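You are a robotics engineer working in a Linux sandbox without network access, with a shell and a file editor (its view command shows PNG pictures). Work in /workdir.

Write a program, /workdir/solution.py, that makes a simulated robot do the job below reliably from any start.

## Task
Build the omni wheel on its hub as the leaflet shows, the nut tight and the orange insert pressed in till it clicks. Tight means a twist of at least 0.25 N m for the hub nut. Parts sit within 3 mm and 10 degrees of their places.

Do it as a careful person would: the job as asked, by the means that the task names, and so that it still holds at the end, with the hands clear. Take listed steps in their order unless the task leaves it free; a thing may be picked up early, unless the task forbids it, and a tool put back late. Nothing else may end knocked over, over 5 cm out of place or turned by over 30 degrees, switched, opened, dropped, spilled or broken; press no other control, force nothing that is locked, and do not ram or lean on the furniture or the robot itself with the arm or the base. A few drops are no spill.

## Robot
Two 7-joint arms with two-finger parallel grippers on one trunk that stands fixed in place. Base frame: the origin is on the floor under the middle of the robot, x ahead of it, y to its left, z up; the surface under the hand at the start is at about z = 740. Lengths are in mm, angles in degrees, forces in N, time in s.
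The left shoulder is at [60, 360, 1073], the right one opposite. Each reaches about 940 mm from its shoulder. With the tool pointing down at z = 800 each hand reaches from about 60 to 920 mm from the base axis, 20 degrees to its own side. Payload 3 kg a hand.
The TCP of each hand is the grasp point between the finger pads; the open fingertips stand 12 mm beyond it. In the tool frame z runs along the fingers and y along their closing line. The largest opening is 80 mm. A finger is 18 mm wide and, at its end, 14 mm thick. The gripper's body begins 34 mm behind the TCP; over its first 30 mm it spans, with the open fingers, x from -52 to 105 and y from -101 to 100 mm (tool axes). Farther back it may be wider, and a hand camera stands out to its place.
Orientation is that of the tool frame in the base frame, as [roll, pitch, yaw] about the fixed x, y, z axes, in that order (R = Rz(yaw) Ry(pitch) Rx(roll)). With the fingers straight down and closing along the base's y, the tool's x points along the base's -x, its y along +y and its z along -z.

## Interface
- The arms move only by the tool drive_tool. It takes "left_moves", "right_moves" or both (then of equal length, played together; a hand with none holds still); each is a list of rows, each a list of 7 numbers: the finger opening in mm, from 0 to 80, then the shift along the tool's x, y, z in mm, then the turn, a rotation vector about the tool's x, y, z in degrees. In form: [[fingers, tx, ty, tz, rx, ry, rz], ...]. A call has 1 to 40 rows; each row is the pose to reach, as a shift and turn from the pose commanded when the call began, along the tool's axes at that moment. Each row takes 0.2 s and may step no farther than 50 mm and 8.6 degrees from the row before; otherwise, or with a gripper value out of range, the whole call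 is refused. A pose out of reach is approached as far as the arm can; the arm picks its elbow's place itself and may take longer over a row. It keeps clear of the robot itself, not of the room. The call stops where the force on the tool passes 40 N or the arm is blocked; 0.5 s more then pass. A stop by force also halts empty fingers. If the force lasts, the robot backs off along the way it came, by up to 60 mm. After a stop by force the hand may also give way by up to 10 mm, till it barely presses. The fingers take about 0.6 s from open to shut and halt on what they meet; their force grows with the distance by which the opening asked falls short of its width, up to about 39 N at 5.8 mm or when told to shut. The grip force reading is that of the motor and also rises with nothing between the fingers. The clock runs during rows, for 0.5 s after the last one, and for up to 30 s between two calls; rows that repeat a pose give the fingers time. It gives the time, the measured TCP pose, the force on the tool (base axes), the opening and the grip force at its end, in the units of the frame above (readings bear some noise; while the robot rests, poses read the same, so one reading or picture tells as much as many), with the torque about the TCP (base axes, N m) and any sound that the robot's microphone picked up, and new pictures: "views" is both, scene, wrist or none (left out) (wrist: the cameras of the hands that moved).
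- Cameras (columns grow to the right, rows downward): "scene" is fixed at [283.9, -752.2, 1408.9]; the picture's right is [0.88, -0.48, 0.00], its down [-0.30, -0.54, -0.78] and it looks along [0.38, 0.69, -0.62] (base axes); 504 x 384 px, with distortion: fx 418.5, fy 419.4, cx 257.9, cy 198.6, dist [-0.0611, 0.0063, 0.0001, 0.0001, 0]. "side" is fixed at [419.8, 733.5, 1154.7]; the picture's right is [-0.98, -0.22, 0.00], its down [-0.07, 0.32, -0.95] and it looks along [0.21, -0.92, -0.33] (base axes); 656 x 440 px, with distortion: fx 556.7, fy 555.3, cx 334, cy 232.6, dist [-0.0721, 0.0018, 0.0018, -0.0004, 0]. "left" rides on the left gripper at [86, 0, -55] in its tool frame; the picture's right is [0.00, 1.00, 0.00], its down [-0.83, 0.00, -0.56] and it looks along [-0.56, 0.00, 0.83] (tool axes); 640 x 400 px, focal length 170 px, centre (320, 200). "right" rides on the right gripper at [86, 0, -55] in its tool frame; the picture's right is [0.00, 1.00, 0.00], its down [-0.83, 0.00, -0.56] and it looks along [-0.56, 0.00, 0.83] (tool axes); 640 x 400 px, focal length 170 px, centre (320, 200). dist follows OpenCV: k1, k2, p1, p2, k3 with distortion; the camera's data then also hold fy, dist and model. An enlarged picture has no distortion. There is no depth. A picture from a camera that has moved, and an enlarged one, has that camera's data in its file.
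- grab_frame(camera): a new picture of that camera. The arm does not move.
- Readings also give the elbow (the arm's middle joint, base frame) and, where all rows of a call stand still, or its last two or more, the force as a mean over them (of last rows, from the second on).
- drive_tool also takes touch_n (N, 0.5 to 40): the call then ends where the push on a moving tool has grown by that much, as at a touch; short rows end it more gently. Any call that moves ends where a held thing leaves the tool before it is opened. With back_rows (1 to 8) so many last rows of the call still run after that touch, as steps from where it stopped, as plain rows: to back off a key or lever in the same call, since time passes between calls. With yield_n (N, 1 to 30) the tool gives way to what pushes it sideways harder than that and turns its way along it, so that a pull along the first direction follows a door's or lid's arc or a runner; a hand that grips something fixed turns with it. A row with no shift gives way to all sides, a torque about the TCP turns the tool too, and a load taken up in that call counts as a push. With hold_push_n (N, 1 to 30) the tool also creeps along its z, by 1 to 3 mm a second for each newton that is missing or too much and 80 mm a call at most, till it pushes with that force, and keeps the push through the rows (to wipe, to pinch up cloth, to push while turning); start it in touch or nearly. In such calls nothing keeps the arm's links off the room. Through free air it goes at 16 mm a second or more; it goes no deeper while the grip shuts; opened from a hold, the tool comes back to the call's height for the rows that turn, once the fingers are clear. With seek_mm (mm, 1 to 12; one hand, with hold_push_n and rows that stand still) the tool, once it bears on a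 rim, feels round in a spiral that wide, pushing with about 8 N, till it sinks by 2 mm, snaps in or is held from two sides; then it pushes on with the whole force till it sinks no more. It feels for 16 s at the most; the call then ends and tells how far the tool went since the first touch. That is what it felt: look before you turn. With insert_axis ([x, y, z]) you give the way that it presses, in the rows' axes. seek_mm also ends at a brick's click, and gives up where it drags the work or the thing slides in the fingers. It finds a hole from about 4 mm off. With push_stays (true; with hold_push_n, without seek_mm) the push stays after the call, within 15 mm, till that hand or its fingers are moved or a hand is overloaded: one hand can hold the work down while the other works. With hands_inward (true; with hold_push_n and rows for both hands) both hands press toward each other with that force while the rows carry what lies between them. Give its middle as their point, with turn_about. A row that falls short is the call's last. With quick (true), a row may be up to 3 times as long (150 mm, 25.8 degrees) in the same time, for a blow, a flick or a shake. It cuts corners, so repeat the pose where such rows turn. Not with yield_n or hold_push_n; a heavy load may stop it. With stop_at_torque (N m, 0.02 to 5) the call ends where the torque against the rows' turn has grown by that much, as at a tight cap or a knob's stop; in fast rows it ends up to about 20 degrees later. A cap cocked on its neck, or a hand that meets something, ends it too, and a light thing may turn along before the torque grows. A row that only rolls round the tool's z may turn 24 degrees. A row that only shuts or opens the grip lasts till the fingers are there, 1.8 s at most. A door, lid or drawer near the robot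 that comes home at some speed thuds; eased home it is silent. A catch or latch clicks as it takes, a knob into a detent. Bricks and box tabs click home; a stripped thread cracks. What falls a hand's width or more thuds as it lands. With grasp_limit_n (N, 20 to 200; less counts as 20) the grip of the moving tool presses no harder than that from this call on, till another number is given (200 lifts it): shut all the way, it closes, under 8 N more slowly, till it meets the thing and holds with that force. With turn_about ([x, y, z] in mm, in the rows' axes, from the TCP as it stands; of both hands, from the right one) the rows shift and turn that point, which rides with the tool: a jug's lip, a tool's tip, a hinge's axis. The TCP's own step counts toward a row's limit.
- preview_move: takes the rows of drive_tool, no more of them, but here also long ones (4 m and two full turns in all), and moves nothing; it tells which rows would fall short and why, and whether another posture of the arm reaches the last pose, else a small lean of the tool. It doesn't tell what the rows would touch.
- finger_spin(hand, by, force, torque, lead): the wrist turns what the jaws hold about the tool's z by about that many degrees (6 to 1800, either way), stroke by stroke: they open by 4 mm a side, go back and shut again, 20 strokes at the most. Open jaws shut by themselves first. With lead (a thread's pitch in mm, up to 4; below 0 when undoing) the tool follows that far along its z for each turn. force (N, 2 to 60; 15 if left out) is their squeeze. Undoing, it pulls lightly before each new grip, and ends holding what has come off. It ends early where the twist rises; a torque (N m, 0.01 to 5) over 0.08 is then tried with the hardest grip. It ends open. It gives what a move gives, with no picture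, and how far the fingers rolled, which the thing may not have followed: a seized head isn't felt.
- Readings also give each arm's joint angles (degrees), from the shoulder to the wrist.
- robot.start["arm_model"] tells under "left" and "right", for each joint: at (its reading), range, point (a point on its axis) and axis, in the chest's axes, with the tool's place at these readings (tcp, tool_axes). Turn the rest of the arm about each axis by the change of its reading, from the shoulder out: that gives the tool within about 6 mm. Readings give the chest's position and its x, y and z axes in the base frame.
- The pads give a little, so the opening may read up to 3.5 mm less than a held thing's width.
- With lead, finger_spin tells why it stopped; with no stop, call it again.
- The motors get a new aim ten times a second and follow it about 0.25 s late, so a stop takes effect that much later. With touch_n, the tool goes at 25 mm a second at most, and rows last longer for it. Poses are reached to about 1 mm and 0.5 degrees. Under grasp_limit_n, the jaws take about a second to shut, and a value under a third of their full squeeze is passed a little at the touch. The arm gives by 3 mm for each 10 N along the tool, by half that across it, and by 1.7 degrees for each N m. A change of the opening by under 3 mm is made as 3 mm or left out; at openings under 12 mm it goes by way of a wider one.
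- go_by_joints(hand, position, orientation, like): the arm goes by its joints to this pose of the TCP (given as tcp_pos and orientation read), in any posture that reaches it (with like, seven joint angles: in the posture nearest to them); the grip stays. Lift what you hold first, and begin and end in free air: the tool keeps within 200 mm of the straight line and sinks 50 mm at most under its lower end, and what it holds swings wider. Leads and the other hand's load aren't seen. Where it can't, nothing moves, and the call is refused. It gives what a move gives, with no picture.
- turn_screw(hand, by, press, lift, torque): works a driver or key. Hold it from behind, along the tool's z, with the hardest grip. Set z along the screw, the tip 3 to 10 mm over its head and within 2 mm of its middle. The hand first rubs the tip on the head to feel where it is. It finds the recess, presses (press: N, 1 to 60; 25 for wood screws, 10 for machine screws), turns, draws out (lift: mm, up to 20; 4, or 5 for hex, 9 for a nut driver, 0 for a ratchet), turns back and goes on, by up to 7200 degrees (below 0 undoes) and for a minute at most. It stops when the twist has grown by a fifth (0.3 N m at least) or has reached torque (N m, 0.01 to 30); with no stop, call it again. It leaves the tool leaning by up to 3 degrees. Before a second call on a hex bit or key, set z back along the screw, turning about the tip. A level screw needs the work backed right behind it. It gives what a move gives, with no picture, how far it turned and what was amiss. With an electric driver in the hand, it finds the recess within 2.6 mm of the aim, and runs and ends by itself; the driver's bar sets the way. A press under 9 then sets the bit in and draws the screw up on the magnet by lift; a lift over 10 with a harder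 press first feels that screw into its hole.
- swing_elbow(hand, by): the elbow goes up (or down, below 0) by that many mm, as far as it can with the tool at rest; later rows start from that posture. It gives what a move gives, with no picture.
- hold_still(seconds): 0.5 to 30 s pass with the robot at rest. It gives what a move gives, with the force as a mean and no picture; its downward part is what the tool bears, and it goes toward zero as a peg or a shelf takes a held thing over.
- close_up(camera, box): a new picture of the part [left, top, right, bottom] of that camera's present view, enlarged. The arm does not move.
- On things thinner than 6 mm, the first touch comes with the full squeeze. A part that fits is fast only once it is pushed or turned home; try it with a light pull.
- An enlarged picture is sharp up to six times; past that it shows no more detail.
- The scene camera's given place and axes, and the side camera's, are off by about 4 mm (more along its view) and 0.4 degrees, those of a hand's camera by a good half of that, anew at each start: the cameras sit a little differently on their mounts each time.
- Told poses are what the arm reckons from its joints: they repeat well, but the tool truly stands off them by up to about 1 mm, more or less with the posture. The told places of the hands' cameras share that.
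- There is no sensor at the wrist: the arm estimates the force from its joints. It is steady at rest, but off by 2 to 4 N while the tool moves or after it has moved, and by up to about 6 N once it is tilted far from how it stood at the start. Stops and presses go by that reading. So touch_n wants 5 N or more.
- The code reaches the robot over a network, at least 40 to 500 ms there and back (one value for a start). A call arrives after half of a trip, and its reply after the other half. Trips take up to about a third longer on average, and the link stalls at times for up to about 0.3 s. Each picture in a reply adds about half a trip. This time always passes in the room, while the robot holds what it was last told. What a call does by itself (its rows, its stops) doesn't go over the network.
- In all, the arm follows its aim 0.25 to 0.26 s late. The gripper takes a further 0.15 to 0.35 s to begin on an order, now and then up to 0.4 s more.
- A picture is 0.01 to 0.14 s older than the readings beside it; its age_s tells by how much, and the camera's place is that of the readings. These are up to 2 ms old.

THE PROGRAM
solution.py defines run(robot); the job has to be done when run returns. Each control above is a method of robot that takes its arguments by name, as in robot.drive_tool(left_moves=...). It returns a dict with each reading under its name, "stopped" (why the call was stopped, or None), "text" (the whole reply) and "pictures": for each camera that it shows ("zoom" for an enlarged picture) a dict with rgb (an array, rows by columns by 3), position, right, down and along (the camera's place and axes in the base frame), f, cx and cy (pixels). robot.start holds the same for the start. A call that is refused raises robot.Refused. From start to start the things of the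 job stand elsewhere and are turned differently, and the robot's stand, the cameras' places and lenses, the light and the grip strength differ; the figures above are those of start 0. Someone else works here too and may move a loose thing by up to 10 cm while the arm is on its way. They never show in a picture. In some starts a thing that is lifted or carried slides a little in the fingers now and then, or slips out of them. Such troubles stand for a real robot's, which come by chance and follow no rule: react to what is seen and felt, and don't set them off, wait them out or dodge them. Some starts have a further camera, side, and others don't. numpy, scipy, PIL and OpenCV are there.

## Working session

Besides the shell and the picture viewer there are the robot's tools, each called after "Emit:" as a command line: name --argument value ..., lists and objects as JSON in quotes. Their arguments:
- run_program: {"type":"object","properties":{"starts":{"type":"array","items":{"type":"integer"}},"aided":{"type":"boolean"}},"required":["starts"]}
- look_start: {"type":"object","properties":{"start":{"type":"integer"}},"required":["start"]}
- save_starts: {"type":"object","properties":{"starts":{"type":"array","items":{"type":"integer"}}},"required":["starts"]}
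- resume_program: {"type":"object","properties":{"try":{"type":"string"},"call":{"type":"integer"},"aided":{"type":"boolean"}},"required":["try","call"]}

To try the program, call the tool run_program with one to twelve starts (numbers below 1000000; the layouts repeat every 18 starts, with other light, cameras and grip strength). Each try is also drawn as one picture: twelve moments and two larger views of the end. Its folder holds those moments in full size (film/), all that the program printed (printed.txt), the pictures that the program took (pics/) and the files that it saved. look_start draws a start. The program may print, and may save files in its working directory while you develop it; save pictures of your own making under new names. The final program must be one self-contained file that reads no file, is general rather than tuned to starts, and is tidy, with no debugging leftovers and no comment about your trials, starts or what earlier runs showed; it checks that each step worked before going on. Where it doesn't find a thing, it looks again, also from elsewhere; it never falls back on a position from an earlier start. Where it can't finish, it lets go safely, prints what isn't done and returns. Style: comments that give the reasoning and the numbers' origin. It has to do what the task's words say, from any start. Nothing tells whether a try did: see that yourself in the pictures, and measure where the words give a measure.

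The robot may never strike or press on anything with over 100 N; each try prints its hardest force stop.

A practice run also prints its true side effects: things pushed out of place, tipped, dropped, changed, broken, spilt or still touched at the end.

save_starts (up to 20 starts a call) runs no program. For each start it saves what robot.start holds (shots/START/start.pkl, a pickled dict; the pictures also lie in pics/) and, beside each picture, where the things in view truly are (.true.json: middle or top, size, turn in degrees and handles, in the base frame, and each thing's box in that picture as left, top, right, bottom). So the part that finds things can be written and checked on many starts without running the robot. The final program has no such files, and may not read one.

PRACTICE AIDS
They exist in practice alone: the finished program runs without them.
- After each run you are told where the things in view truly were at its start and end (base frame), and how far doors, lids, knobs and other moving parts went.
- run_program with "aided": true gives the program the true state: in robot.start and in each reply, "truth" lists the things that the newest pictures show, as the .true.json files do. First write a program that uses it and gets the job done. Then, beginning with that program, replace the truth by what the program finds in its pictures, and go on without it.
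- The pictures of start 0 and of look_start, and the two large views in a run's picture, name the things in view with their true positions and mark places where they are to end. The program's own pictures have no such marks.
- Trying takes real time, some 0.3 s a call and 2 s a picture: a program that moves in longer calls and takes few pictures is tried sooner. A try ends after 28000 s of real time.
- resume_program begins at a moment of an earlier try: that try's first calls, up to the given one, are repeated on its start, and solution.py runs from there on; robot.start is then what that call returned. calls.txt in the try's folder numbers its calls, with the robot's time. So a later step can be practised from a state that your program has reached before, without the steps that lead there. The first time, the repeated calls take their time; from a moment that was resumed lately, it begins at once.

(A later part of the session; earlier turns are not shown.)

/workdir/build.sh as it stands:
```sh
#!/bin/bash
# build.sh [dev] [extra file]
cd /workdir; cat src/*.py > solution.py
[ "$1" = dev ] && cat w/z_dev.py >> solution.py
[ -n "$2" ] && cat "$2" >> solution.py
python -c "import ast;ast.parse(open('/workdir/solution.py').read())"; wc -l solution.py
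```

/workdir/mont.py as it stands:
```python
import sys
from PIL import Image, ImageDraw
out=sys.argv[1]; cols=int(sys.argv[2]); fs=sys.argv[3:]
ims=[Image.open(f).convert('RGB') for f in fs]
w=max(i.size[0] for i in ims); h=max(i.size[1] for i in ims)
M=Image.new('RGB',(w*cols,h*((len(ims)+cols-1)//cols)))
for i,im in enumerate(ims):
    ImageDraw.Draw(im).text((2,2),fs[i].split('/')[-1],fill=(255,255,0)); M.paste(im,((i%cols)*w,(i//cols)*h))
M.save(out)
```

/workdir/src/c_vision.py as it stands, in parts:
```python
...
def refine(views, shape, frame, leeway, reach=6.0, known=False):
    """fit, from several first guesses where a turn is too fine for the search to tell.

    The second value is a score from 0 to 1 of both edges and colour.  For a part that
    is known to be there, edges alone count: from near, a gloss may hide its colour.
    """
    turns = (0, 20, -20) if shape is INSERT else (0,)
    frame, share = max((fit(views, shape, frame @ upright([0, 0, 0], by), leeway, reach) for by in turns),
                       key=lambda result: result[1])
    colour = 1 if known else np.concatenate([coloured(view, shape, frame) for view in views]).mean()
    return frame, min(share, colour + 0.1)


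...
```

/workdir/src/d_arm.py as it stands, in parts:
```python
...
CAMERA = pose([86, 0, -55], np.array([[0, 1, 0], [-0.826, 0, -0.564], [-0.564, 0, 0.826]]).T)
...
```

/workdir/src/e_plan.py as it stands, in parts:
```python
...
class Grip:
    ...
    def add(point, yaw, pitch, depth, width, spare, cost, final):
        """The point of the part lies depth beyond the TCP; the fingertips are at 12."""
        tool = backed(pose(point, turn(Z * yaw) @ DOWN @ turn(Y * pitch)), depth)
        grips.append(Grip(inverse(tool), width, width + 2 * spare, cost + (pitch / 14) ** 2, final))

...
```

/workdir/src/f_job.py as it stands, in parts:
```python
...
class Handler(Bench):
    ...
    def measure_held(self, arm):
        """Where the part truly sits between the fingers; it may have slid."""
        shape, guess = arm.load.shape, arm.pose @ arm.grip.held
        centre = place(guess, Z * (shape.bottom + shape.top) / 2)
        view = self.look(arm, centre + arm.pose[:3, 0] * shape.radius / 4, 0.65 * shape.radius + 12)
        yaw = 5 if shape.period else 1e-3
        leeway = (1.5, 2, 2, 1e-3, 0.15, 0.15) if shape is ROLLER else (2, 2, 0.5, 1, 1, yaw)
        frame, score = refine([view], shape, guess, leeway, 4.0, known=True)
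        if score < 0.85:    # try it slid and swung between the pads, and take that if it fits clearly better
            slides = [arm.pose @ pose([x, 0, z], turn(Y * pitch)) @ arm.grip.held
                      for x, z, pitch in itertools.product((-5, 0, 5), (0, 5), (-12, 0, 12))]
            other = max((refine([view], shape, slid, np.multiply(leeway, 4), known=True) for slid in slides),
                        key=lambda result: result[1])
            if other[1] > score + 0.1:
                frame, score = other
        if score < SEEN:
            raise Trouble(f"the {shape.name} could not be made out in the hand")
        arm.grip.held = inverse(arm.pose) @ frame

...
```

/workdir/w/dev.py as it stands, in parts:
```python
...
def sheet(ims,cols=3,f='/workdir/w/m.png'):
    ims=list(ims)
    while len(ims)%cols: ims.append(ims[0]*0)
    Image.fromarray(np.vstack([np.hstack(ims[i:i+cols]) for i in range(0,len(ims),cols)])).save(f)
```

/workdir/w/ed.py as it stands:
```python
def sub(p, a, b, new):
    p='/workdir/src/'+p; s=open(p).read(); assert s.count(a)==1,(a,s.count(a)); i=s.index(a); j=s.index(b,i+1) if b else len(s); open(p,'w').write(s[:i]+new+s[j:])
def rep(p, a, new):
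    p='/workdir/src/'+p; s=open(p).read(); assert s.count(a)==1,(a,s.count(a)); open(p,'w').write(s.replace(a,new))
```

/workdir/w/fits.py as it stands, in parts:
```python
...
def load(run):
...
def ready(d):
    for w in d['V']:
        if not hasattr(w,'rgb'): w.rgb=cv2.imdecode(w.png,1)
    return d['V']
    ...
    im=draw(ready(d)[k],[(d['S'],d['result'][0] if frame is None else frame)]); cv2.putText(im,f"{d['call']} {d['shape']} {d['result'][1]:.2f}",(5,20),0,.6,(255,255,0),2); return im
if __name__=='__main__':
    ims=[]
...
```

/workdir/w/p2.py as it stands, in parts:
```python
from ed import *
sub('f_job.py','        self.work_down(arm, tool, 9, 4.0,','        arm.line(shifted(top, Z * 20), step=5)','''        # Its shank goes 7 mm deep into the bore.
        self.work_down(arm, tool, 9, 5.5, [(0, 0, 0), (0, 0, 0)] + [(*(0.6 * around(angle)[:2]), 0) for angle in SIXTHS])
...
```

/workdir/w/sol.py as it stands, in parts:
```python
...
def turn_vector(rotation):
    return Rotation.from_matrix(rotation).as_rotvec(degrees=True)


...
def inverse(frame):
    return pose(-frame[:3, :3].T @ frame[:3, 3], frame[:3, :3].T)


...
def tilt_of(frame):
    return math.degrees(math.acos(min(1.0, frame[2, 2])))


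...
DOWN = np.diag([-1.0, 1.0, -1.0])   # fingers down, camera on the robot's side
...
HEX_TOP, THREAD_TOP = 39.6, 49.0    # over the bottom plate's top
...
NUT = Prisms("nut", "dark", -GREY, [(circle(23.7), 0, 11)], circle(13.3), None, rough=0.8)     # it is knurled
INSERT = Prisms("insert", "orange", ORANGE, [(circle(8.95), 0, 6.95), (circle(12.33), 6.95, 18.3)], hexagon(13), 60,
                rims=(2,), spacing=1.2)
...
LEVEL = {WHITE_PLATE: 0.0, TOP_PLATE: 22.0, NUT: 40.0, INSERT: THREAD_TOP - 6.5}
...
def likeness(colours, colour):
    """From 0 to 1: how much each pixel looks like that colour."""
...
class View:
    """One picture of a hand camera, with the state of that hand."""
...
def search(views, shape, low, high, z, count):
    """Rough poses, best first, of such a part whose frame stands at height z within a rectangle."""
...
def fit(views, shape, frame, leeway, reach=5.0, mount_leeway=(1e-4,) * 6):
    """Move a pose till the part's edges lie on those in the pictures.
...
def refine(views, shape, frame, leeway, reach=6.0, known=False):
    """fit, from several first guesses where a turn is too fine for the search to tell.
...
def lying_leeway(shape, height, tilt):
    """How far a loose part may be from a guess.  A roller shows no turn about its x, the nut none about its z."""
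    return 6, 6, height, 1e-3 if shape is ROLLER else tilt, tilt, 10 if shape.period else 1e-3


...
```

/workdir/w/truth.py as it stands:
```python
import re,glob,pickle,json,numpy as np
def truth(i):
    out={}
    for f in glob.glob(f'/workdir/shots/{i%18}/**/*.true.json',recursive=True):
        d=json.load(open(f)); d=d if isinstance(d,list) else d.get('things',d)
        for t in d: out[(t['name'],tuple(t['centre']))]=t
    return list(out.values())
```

```bash
cd /workdir/w; cat dev.py | head -50; cat > t_held2.py <<'E'
from fits import *
import glob,os
from multiprocessing import Pool
def one(r):
    run=os.path.basename(r); F=load(run); seen=set(); out=[]; first=None
    for d in F:
        lw=tuple(d['leeway'])
        if lw[:3] in((2,2,0.5),) and d['shape']=='insert' and d['call'] not in seen:
            seen.add(d['call']); V=ready(d); S=d['S']; tool=V[0].tool; held=inverse(tool)@d['guess']
            if first is None: first=held
            o=f"  {d['call']}"
            for yaw in (5,1e-3):
                f,s=fit(V,S,tool@first,(2,2,.5,1,1,yaw),4.0)
                h=inverse(tool)@f
                o+=f"  | {s:.2f} {h[:3,3]} {turn_vector(h[:3,:3]@DOWN)}"
            out.append(o)
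    return run+'\n'+'\n'.join(out)
np.set_printoptions(precision=2,suppress=True,linewidth=200)
with Pool(4) as p:
    for l in p.map(one,sorted(glob.glob('/workdir/runs/029*'))): print(l)
E
python t_held2.py
```

```text
import sys,pickle,glob,time; sys.path[:0]=['/workdir','/workdir/w']
src=''.join(open(f).read() for f in sorted(glob.glob('/workdir/src/*.py')))
open('/workdir/w/sol.py','w').write(src)
from sol import *
from truth import truth
from PIL import Image
np.set_printoptions(precision=2,suppress=True,linewidth=170)
class FA:
    def __init__(s,side): s.side=side; s.mount=np.eye(4); s.white=np.ones(3)
def mkviews(D,arms=None):
    arms=arms or {s:FA(s) for s in('left','right')}; V=[]
    for d in D:
        a=arms[d['side']]; a.pose=d['tool']; a.width=d['width']; V.append(View(d['pic'],a))
    return V,arms
def survey_views(i):
    V,arms=mkviews(pickle.load(open(f'/workdir/data/survey{i}.pkl','rb')))
    for a in arms.values(): a.white=white_gains([v for v in V if v.arm is a])
    return V,arms
def draw(view,items,im=None):
    im=view.rgb.copy() if im is None else im
    for shape,frame in items:
        tc=inverse(view.camera)@frame; P,_,_=shape.edges(inverse(tc)[:3,3]); ok=view.shows(place(frame,P))
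        for u,o in zip(view.project(place(tc,P)),ok): cv2.circle(im,(int(round(u[0]*4)),int(round(u[1]*4))),4,(0,255,0) if o else (255,0,255),-1,cv2.LINE_AA,2)
    return im
def sheet(ims,cols=3,f='/workdir/w/m.png'):
    ims=list(ims)
    while len(ims)%cols: ims.append(ims[0]*0)
    Image.fromarray(np.vstack([np.hstack(ims[i:i+cols]) for i in range(0,len(ims),cols)])).save(f)
029_start11
  58  | 0.90 [-0.39  0.16 20.47] [ 0.22 -0.31 -0.24]  | 0.90 [-0.4   0.16 20.47] [ 0.22 -0.31 -0.37]
  65  | 0.92 [-0.32  0.55 20.95] [ 0.14 -0.61 -1.24]  | 0.93 [-0.3   0.55 20.94] [ 0.14 -0.54 -0.37]
029_start14
  56  | 0.80 [-1.26 -0.57 22.48] [-1.43 -6.92 30.67]  | 0.78 [-1.23 -0.56 22.45] [-1.44 -6.92 30.04]
  65  | 0.84 [-1.79  0.06 22.25] [-1.8  -7.53 30.27]  | 0.84 [-1.8   0.03 22.29] [-1.72 -7.47 30.03]
  74  | 0.80 [-1.55 -0.42 22.71] [-1.81 -7.07 29.73]  | 0.80 [-1.57 -0.41 22.74] [-1.85 -7.05 30.02]
  80  | 0.79 [-1.6  -0.13 22.17] [-1.68 -7.48 29.79]  | 0.79 [-1.59 -0.17 22.22] [-1.61 -7.36 30.03]
  85  | 0.81 [-1.65 -0.49 22.35] [-1.86 -7.11 30.87]  | 0.79 [-1.63 -0.47 22.31] [-1.91 -7.14 30.01]
  92  | 0.81 [-1.49 -0.66 22.42] [-1.64 -7.18 29.82]  | 0.78 [-1.51 -0.64 22.45] [-1.79 -7.14 30.02]
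029_start15

029_start6
  57  | 0.92 [-0.33  1.02 21.29] [-0.04 -0.37 -0.35]  | 0.92 [-0.33  1.02 21.29] [-0.05 -0.37 -0.36]
  63  | 0.89 [-0.57  0.47 21.54] [ 0.22 -0.33  1.01]  | 0.90 [-0.55  0.46 21.53] [ 0.23 -0.29 -0.36]
  74  | 0.93 [-0.87  0.86 21.38] [-0.07 -0.38  0.51]  | 0.89 [-0.85  0.84 21.4 ] [-0.06 -0.29 -0.36]
  85  | 0.86 [-0.58  0.59 21.52] [ 0.17 -0.17  2.26]  | 0.83 [-0.5   0.61 21.48] [ 0.1  -0.11 -0.36]
029_start8
  57  | 0.93 [-0.   -1.38 21.35] [ 0.38 -0.55 15.32]  | 0.92 [-0.02 -1.38 21.37] [ 0.45 -0.55 15.1 ]
  61  | 0.91 [-0.62 -1.81 21.61] [ 0.46 -0.88 15.29]  | 0.91 [-0.62 -1.81 21.61] [ 0.46 -0.87 15.1 ]
```

```bash
cd /workdir; PYTHONPATH=w python - <<'E'
from ed import *
rep('c_vision.py','turns = (0, 20, -20) if shape is INSERT else (0,)','turns = (0, 20, -20) if shape is INSERT and not known else (0,)')
E
cd w; time python t_held.py
```

```text
024_start1 r1.00 r0.92 r1.00 r0.94 r1.00 r0.91 r0.87 w0.81(177 >0.81 d0.0 a0) r0.92 r0.90 r0.92 r1.00 r1.00 r0.94 r0.94 t0.91 n1.00 i0.99
024_start11 r1.00 r1.00 r0.93 r0.93 r0.93 r0.90 r0.90 w0.73(223 >0.75 d0.1 a0) r0.66(286 >0.95 d0.3 a3) r1.00 r0.92 r0.92 r0.97 r0.95 t0.88 n0.93 i0.96 i0.88
024_start12 r1.00 r0.90 r0.88 r0.93 r0.90 r1.00 w0.76(181 >0.77 d0.1 a0) r1.00 r1.00 r1.00 r1.00 r1.00 r0.92 r0.90 t0.79(343 >0.80 d0.0 a0) n0.96 i0.86
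024_start13 r0.90 r1.00 r0.88 r0.90 r1.00 r0.88 w0.73(165 >0.73 d0.0 a0) r0.92 r0.90 r0.92 r1.00 r1.00 r0.92 t0.76(318 >0.76 d0.0 a0) n0.94
024_start14 r0.93 r0.95 r0.87 r0.86 r0.90 r0.85 w0.85(214 >0.86 d0.0 a0) r0.90 r0.94 r0.87 r1.00 r0.93 r1.00 t0.79(360 >0.79 d0.0 a0) n0.85(382 >0.91 d0.2 a0) i0.85 i0.97
024_start15 r0.90 r0.80(102 >1.00 d0.2 a2) r0.92 r0.92 r0.90 r0.84(187 >0.92 d0.1 a2) w0.74(211 >0.74 d0.0 a0) r1.00 r0.92 r0.92 r0.97 r0.92 r0.95 t0.94 n0.94 i0.85(413 >0.86 d0.1 a0)
024_start16 r1.00 r0.88 r0.93 r0.97 r1.00 r0.87 r0.93 w0.71(201 >0.72 d0.2 a0) r0.93 r0.93 r1.00 r0.98 r0.95 r1.00 t0.89 n0.96 i0.88
024_start17 r0.87 r0.89 r1.00 r0.92 r1.00 r0.90 w0.84(203 >0.84 d0.0 a0) r0.92 r0.88 r1.00 r1.00 r1.00 r1.00 t0.78(354 >0.78 d0.0 a0) n0.97 i0.96
024_start6 r0.87 r1.00 r0.87 r0.89 r0.89 r1.00 r0.94 w0.79(173 >0.80 d0.0 a0) r1.00 r1.00 r0.84(231 >0.92 d0.4 a2) r0.92 r0.89 r1.00 t0.77(311 >0.77 d0.0 a0) n0.71(333 >1.00 d5.8 a6) i0.95
024_start7 r1.00 r1.00 r1.00 r1.00 r0.86 r1.00 w0.77(199 >0.77 d0.0 a0) r1.00 r0.90 r0.90 r0.89 r1.00 r1.00 t0.85(356 >0.86 d0.0 a0) n0.88 i0.90
024_start8 r0.92 r1.00 r0.94 r0.92 r0.92 r1.00 w0.80(180 >0.80 d0.0 a0) r0.89 r0.93 r1.00 r0.95 r0.92 r0.92 r0.90 t0.72(382 >0.72 d0.0 a0) n0.89 i0.87
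024_start9 r0.92 r1.00 r0.93 r1.00 r0.90 r0.92 w0.80(232 >0.81 d0.0 a0) r1.00 r1.00 r0.90 r1.00 r1.00 r0.92 t0.76(415 >0.77 d0.0 a0) n0.94 i0.99 i0.96 i0.91 i0.99
real	0m22.401s
user	0m39.587s
sys	0m0.926s
```

```bash
cd /workdir; PYTHONPATH=w python - <<'E'
from ed import *
rep('f_job.py','if other[1] > score + 0.1:','if other[1] > score + 0.15:')
E
cat w/t_ni2.py; grep -n "TROUBLE\|find nut\|find insert" runs/024_start13/log.txt runs/024_start15/log.txt | cut -c1-200; ls runs/024_start13/pics | tail -80 | head -30; cat runs/024_start13/pics/$(ls runs/024_start13/pics | grep json | tail -1)
```

```text
from fits import *
import glob,os
for r in sorted(glob.glob('/workdir/runs/024*')):
    run=os.path.basename(r); F=load(run); seen=set(); out=[]
    for d in F:
        if d['shape'] in('nut','insert') and d['call'] not in seen:
            seen.add(d['call']); V=ready(d)
            f,s=refine(V,d['S'],d['guess'],d['leeway'],d['reach'])
            g=max(fit(V,d['S'],d['guess']@upright([0,0,0],by),d['leeway'],d['reach'])[1] for by in (0,20,-20))
            out.append(f"{d['call']}{d['shape'][0]} {d['result'][1]:.2f}>{s:.2f}/{g:.2f}"+(f" d{np.linalg.norm(f[:3,3]-d['result'][0][:3,3]):.1f}" if np.linalg.norm(f[:3,3]-d['result'][0][:3,3])>.3 else ''))
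    print(run,' | '.join(out))
runs/024_start13/log.txt:6:[  44   86.0]    find nut [([819, 152, 740], 0.97)]
runs/024_start13/log.txt:7:[  44   86.0]    find insert [([449, -31, 742], 0.85)]
runs/024_start13/log.txt:252:[ 353  636.0] TROUBLE the nut does not sit in its place
runs/024_start13/log.txt:253:[ 360  652.2]    find nut []
runs/024_start13/log.txt:254:[ 360  652.2]    find nut []
runs/024_start13/log.txt:256:[ 386  695.5]    find nut []
runs/024_start13/log.txt:257:[ 386  695.5]    find insert [([449, -32, 741], 0.82)]
runs/024_start13/log.txt:259:[ 386  695.5] TROUBLE no loose nut is in sight
runs/024_start13/log.txt:260:[ 391  714.7]    find nut []
runs/024_start13/log.txt:261:[ 391  714.7]    find nut []
runs/024_start13/log.txt:263:[ 417  757.9]    find nut []
runs/024_start13/log.txt:264:[ 417  757.9]    find insert [([449, -32, 741], 0.84)]
runs/024_start13/log.txt:266:[ 417  757.9] TROUBLE no loose nut is in sight
runs/024_start13/log.txt:267:[ 422  776.5]    find nut []
runs/024_start13/log.txt:268:[ 422  776.5]    find nut []
runs/024_start13/log.txt:270:[ 449  821.8]    find nut []
runs/024_start13/log.txt:271:[ 449  821.8]    find insert [([449, -32, 741], 0.84)]
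runs/024_start13/log.txt:273:[ 449  821.8] TROUBLE no loose nut is in sight
runs/024_start15/log.txt:6:[  44   83.2]    find nut [([608, 146, 740], 0.82)]
runs/024_start15/log.txt:7:[  44   83.2]    find insert [([522, 50, 741], 0.67)]
runs/024_start15/log.txt:298:[ 435  759.1] TROUBLE the insert did not click
runs/024_start15/log.txt:299:[ 442  769.9]    find insert [([696, 112, 817], 0.47)]
runs/024_start15/log.txt:300:[ 442  769.9]    find insert []
runs/024_start15/log.txt:302:[ 468  810.5]    find insert []
runs/024_start15/log.txt:306:[ 471  822.3] TROUBLE the insert is no longer where it was
runs/024_start15/log.txt:307:[ 476  831.8]    find insert []
runs/024_start15/log.txt:308:[ 476  831.8]    find insert []
runs/024_start15/log.txt:310:[ 502  873.2]    find insert []
runs/024_start15/log.txt:312:[ 502  873.2] TROUBLE no loose insert is in sight
runs/024_start15/log.txt:313:[ 506  888.5]    find insert []
runs/024_start15/log.txt:314:[ 506  888.5]    find insert []
runs/024_start15/log.txt:316:[ 532  929.5]    find insert []
runs/024_start15/log.txt:318:[ 532  929.5] TROUBLE no loose insert is in sight
406_zoom.json
406_zoom.png
408_zoom.json
408_zoom.png
410_zoom.json
410_zoom.png
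412_zoom.json
412_zoom.png
414_zoom.json
414_zoom.png
416_zoom.json
416_zoom.png
419_zoom.json
419_zoom.png
421_zoom.json
421_zoom.png
423_zoom.json
423_zoom.png
425_zoom.json
425_zoom.png
427_zoom.json
427_zoom.png
430_zoom.json
430_zoom.png
433_zoom.json
433_zoom.png
436_zoom.json
436_zoom.png
438_zoom.json
438_zoom.png
{"position": [342.2, -384.5, 1024.3], "right": [0.0034, 1.0, -0.0008], "down": [0.8274, -0.0024, 0.5616], "along": [0.5616, -0.0026, -0.8275], "f": 272.3, "cx": 320.0, "cy": 320.0, "age_s": 0.032}
```

```bash
cd /workdir; ls runs/024_start13/pics | grep png | awk -F_ '$1>=350 && $1<=362' ; ls runs/024_start15/pics | grep png | awk -F_ '$1>=432 && $1<=480' | head -30; python mont.py w/m.png 3 runs/024_start13/pics/35[0-9]_zoom.png runs/024_start13/pics/360_zoom.png runs/024_start15/pics/44[0-2]_zoom.png
```

```text
350_zoom.png
352_zoom.png
358_zoom.png
446_zoom.png
450_zoom.png
451_zoom.png
453_zoom.png
459_zoom.pngTraceback (most recent call last):
  File "/workdir/mont.py", line 4, in <module>
    ims=[Image.open(f).convert('RGB') for f in fs]
         ~~~~~~~~~~^^^
    fp = builtins.open(filename, "rb")
FileNotFoundError: [Errno 2] No such file or directory: 'runs/024_start13/pics/360_zoom.png'
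```

View /workdir/w/m.png

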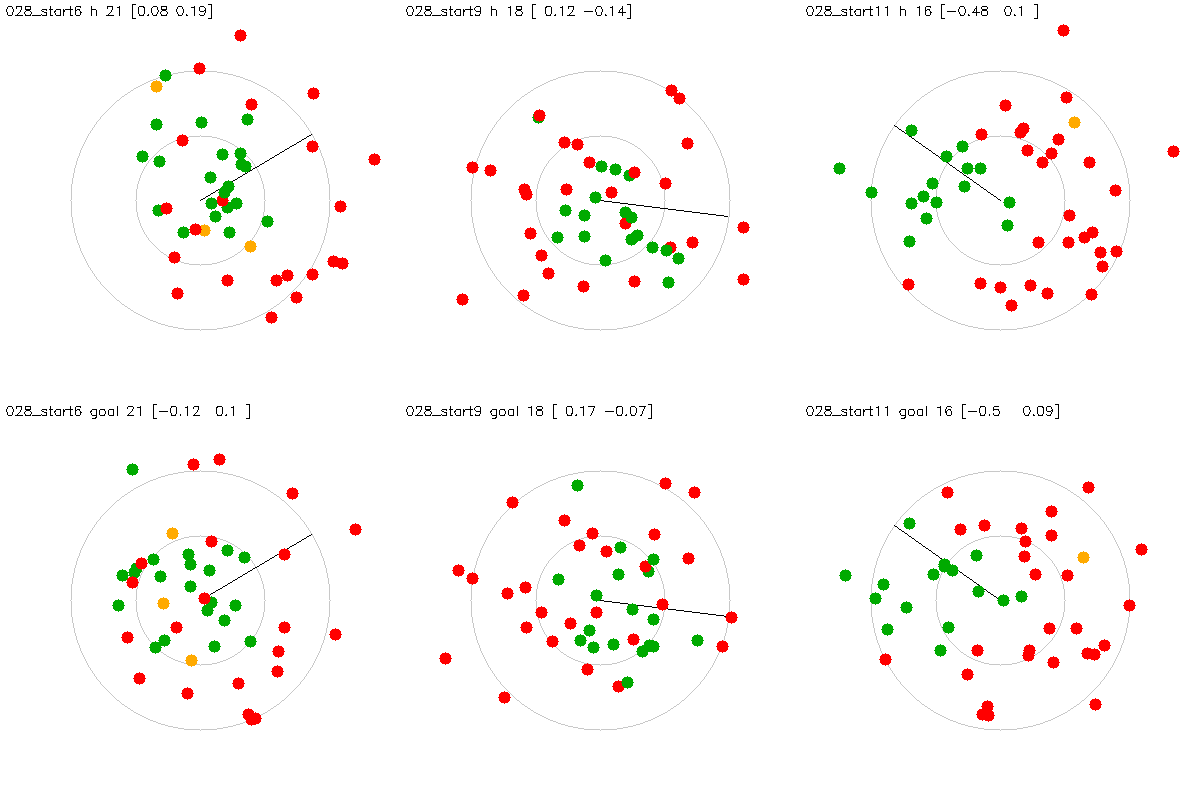

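```bash
cd /workdir; grep -n "close_up" runs/024_start13/calls.txt | sed -n '55,80p' | cut -c1-120; echo; grep -n "finger_spin" runs/024_start13/calls.txt | cut -c1-120;  grep -c . runs/024_start15/calls.txt; grep "close_up" runs/024_start15/calls.txt | tail -48 | head -14 | cut -c1-120
```

```text
220:220 355.7 s close_up
231:231 368.3 s close_up
234:234 372.9 s close_up
240:240 383.4 s close_up
241:241 383.7 s close_up
253:253 397.9 s close_up
256:256 401.8 s close_up
262:262 410.8 s close_up
263:263 411.1 s close_up
270:270 419.8 s close_up
275:275 431.4 s close_up
281:281 441.4 s close_up
282:282 441.7 s close_up
289:289 450.6 s close_up
292:292 454.1 s close_up
298:298 464.7 s close_up
299:299 465.0 s close_up
307:307 475.0 s close_up
310:310 480.4 s close_up
312:312 484.6 s close_up
318:318 495.2 s close_up
328:328 509.5 s close_up
332:332 520.3 s close_up
333:333 520.7 s close_up
335:335 524.0 s close_up
341:341 534.0 s close_up

350:350 620.6 s finger_spin
351:351 634.9 s finger_spin
532
401 712.9 s close_up
404 717.9 s close_up
405 718.3 s close_up
407 721.8 s close_up
413 731.3 s close_up
439 763.6 s close_up
442 770.0 s close_up
444 774.2 s close_up
446 776.8 s close_up
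448 779.4 s close_up
450 782.4 s close_up
452 785.0 s close_up
454 787.5 s close_up
457 794.4 s close_up
```

```bash
cd /workdir; sed -n '350,362p' runs/024_start13/calls.txt; ls runs/024_start13/pics | grep png | tr '\n' ' ' | tail -c 900; echo; ls runs/024_start15/pics | grep png | tr '\n' ' ' | tail -c 900
```

```text
350 620.6 s finger_spin
351 634.9 s finger_spin
352 636.0 s drive_tool
353 636.1 s close_up
354 637.8 s drive_tool
355 638.7 s drive_tool
356 644.2 s drive_tool
357 646.4 s drive_tool
358 646.6 s close_up
359 652.2 s drive_tool
360 652.3 s close_up
361 656.9 s drive_tool
362 657.1 s close_up
ng 254_zoom.png 266_zoom.png 269_zoom.png 275_zoom.png 276_zoom.png 289_zoom.png 292_zoom.png 299_zoom.png 300_zoom.png 307_zoom.png 313_zoom.png 319_zoom.png 320_zoom.png 327_zoom.png 331_zoom.png 337_zoom.png 338_zoom.png 346_zoom.png 350_zoom.png 352_zoom.png 358_zoom.png 369_zoom.png 373_zoom.png 374_zoom.png 376_zoom.png 383_zoom.png 396_zoom.png 401_zoom.png 403_zoom.png 406_zoom.png 408_zoom.png 410_zoom.png 412_zoom.png 414_zoom.png 416_zoom.png 419_zoom.png 421_zoom.png 423_zoom.png 425_zoom.png 427_zoom.png 430_zoom.png 433_zoom.png 436_zoom.png 438_zoom.png 440_zoom.png 442_zoom.png 444_zoom.png 447_zoom.png 449_zoom.png 452_zoom.png 454_zoom.png 456_zoom.png 458_zoom.png 460_zoom.png 462_zoom.png 466_zoom.png 469_zoom.png 471_zoom.png 473_zoom.png 475_zoom.png 477_zoom.png 479_zoom.png 481_zoom.png 485_zoom.png 487_zoom.png 489_zoom.png 492_zoom.png 494_zoom.png 496_zoom.png 
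ng 319_zoom.png 324_zoom.png 335_zoom.png 336_zoom.png 344_zoom.png 347_zoom.png 357_zoom.png 358_zoom.png 366_zoom.png 372_zoom.png 378_zoom.png 379_zoom.png 390_zoom.png 395_zoom.png 397_zoom.png 404_zoom.png 418_zoom.png 421_zoom.png 422_zoom.png 424_zoom.png 431_zoom.png 446_zoom.png 450_zoom.png 451_zoom.png 453_zoom.png 459_zoom.png 486_zoom.png 489_zoom.png 491_zoom.png 493_zoom.png 495_zoom.png 497_zoom.png 499_zoom.png 501_zoom.png 504_zoom.png 507_zoom.png 509_zoom.png 511_zoom.png 513_zoom.png 515_zoom.png 519_zoom.png 521_zoom.png 524_zoom.png 526_zoom.png 529_zoom.png 531_zoom.png 533_zoom.png 535_zoom.png 537_zoom.png 540_zoom.png 542_zoom.png 544_zoom.png 546_zoom.png 548_zoom.png 550_zoom.png 553_zoom.png 556_zoom.png 558_zoom.png 560_zoom.png 562_zoom.png 564_zoom.png 566_zoom.png 568_zoom.png 571_zoom.png 573_zoom.png 575_zoom.png 577_zoom.png 579_zoom.png 581_zoom.png 
```

```bash
cd /workdir; python mont.py w/m.png 3 runs/024_start13/pics/{396,401,403}_zoom.png runs/024_start15/pics/{459,486,489}_zoom.png
```

```text
(no output)
```

View /workdir/w/m.png

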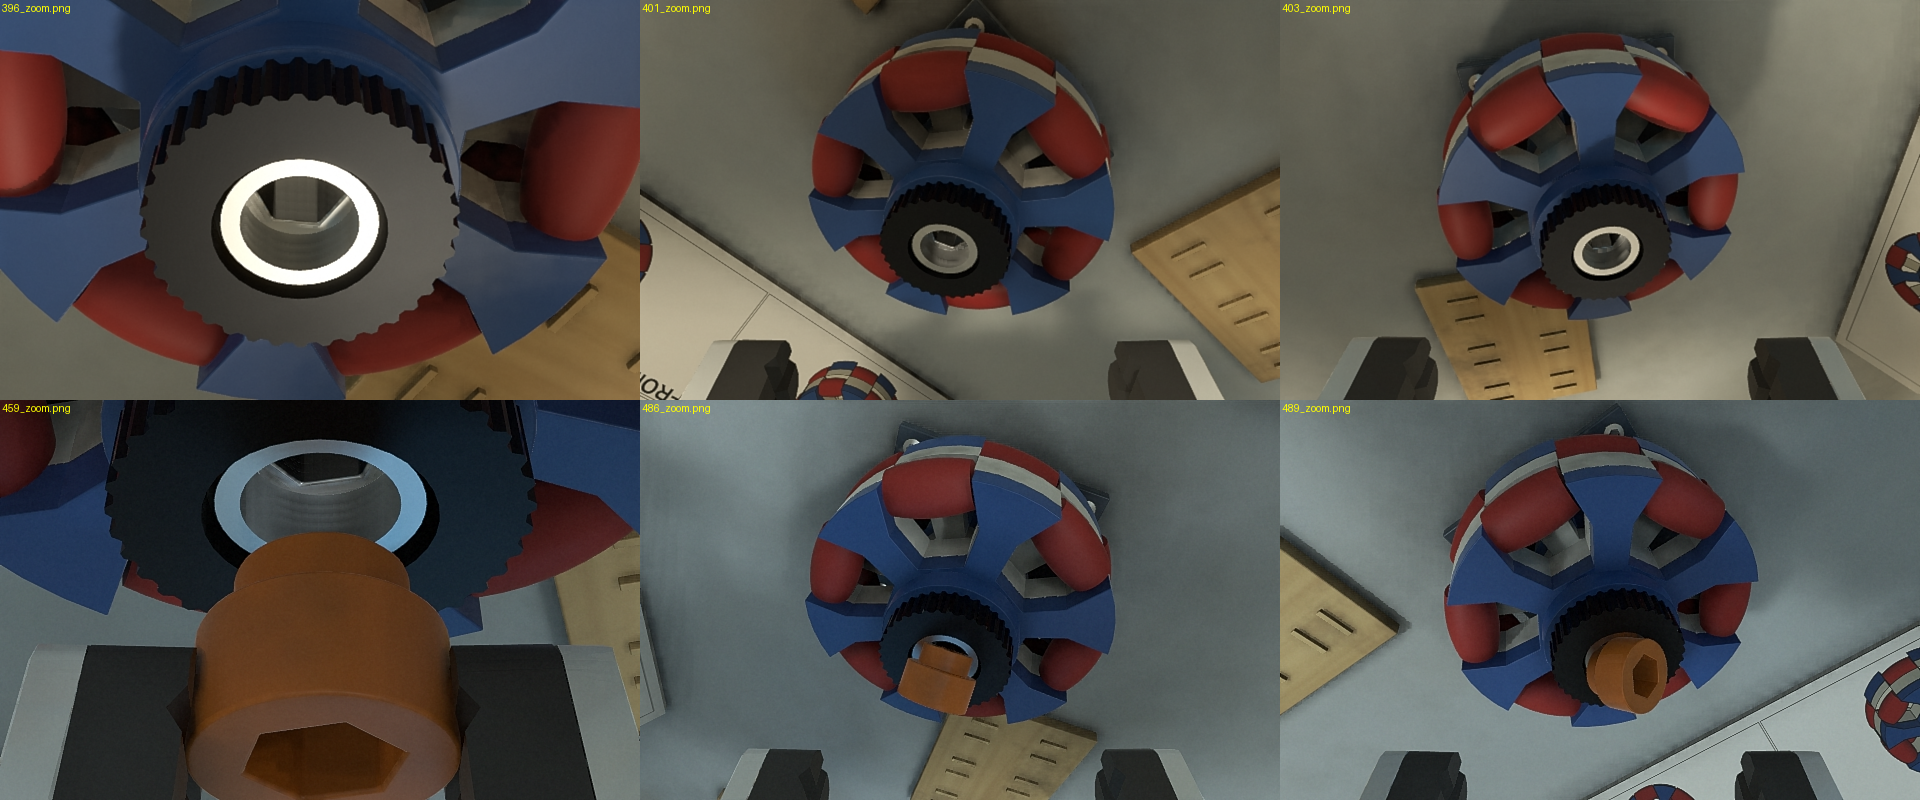

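```bash
cd /workdir/w; cat > t_insp.py <<'E'
from fits import *
import json
def views(run,nums):
    F=load(run); arms={}
    for d in F:
        for v in d['V']: arms[v.arm.side]=v.arm; hub=v.hub if v.hub is not None else None
    hub=[v.hub for d in F for v in d['V'] if v.hub is not None][-1]
    side=F[-1]['V'][0].arm.side
    out=[]
    for n in nums:
        j=json.load(open(f'/workdir/runs/{run}/pics/{n:03d}_zoom.json')); j['rgb']=np.array(Image.open(f'/workdir/runs/{run}/pics/{n:03d}_zoom.png').convert('RGB'))
        a=arms[side]; a.width=60; a.pose=np.eye(4); v=View(j,a); v.tool=v.told@inverse(CAMERA); v.hub=hub; out.append(v)
    return out,hub
if __name__=='__main__':
  for run,nums,shape in (('024_start13',(401,403),NUT),('024_start15',(486,489),INSERT)):
    V,wheel=views(run,nums); c=wheel[:2,3]; level=wheel[2,3]+LEVEL[shape]
    for z in np.arange(level-4,wheel[2,3]+THREAD_TOP+5,12):
        G=search(V,shape,c-50,c+50,z,1); print(run,z,[g[:3,3] for g in G])
        for g in G:
            f,s=refine(V,shape,g,lying_leeway(shape,15,1.5),7.0); f2,s2=refine(V,shape,g,lying_leeway(shape,15,1.5),7.0,True); print('  ',f[:3,3]-wheel[:3,3],tilt_of(f),s,s2)
    sheet([np.repeat((likeness(v.colours,shape.colour)*255).astype(np.uint8)[...,None],3,2) for v in V],2,f'/workdir/w/m{shape is NUT:d}.png')
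E
python t_insp.py
```

```text
024_start13 809.8616991007657 [array([691.29,  60.25, 809.86])]
   [ 0.65 -0.79 39.31] 0.47375828537450465 0.87424517 0.9289617486338798
024_start13 821.8616991007657 [array([685.29,  54.25, 821.86])]
   [-1.34 -2.03 47.22] 11.041649755039458 0.46548715 0.5095238095238095
024_start15 811.7739275745944 []
024_start15 823.7739275745944 [array([690.56, 112.54, 823.77])]
   [ 0.65  3.24 55.41] 1.6643105559918325 0.29515418502202645 0.252212389380531
```

```bash
cd /workdir; ./build.sh dev; cp -r src w/src_030
```

```text
1710 solution.py
```

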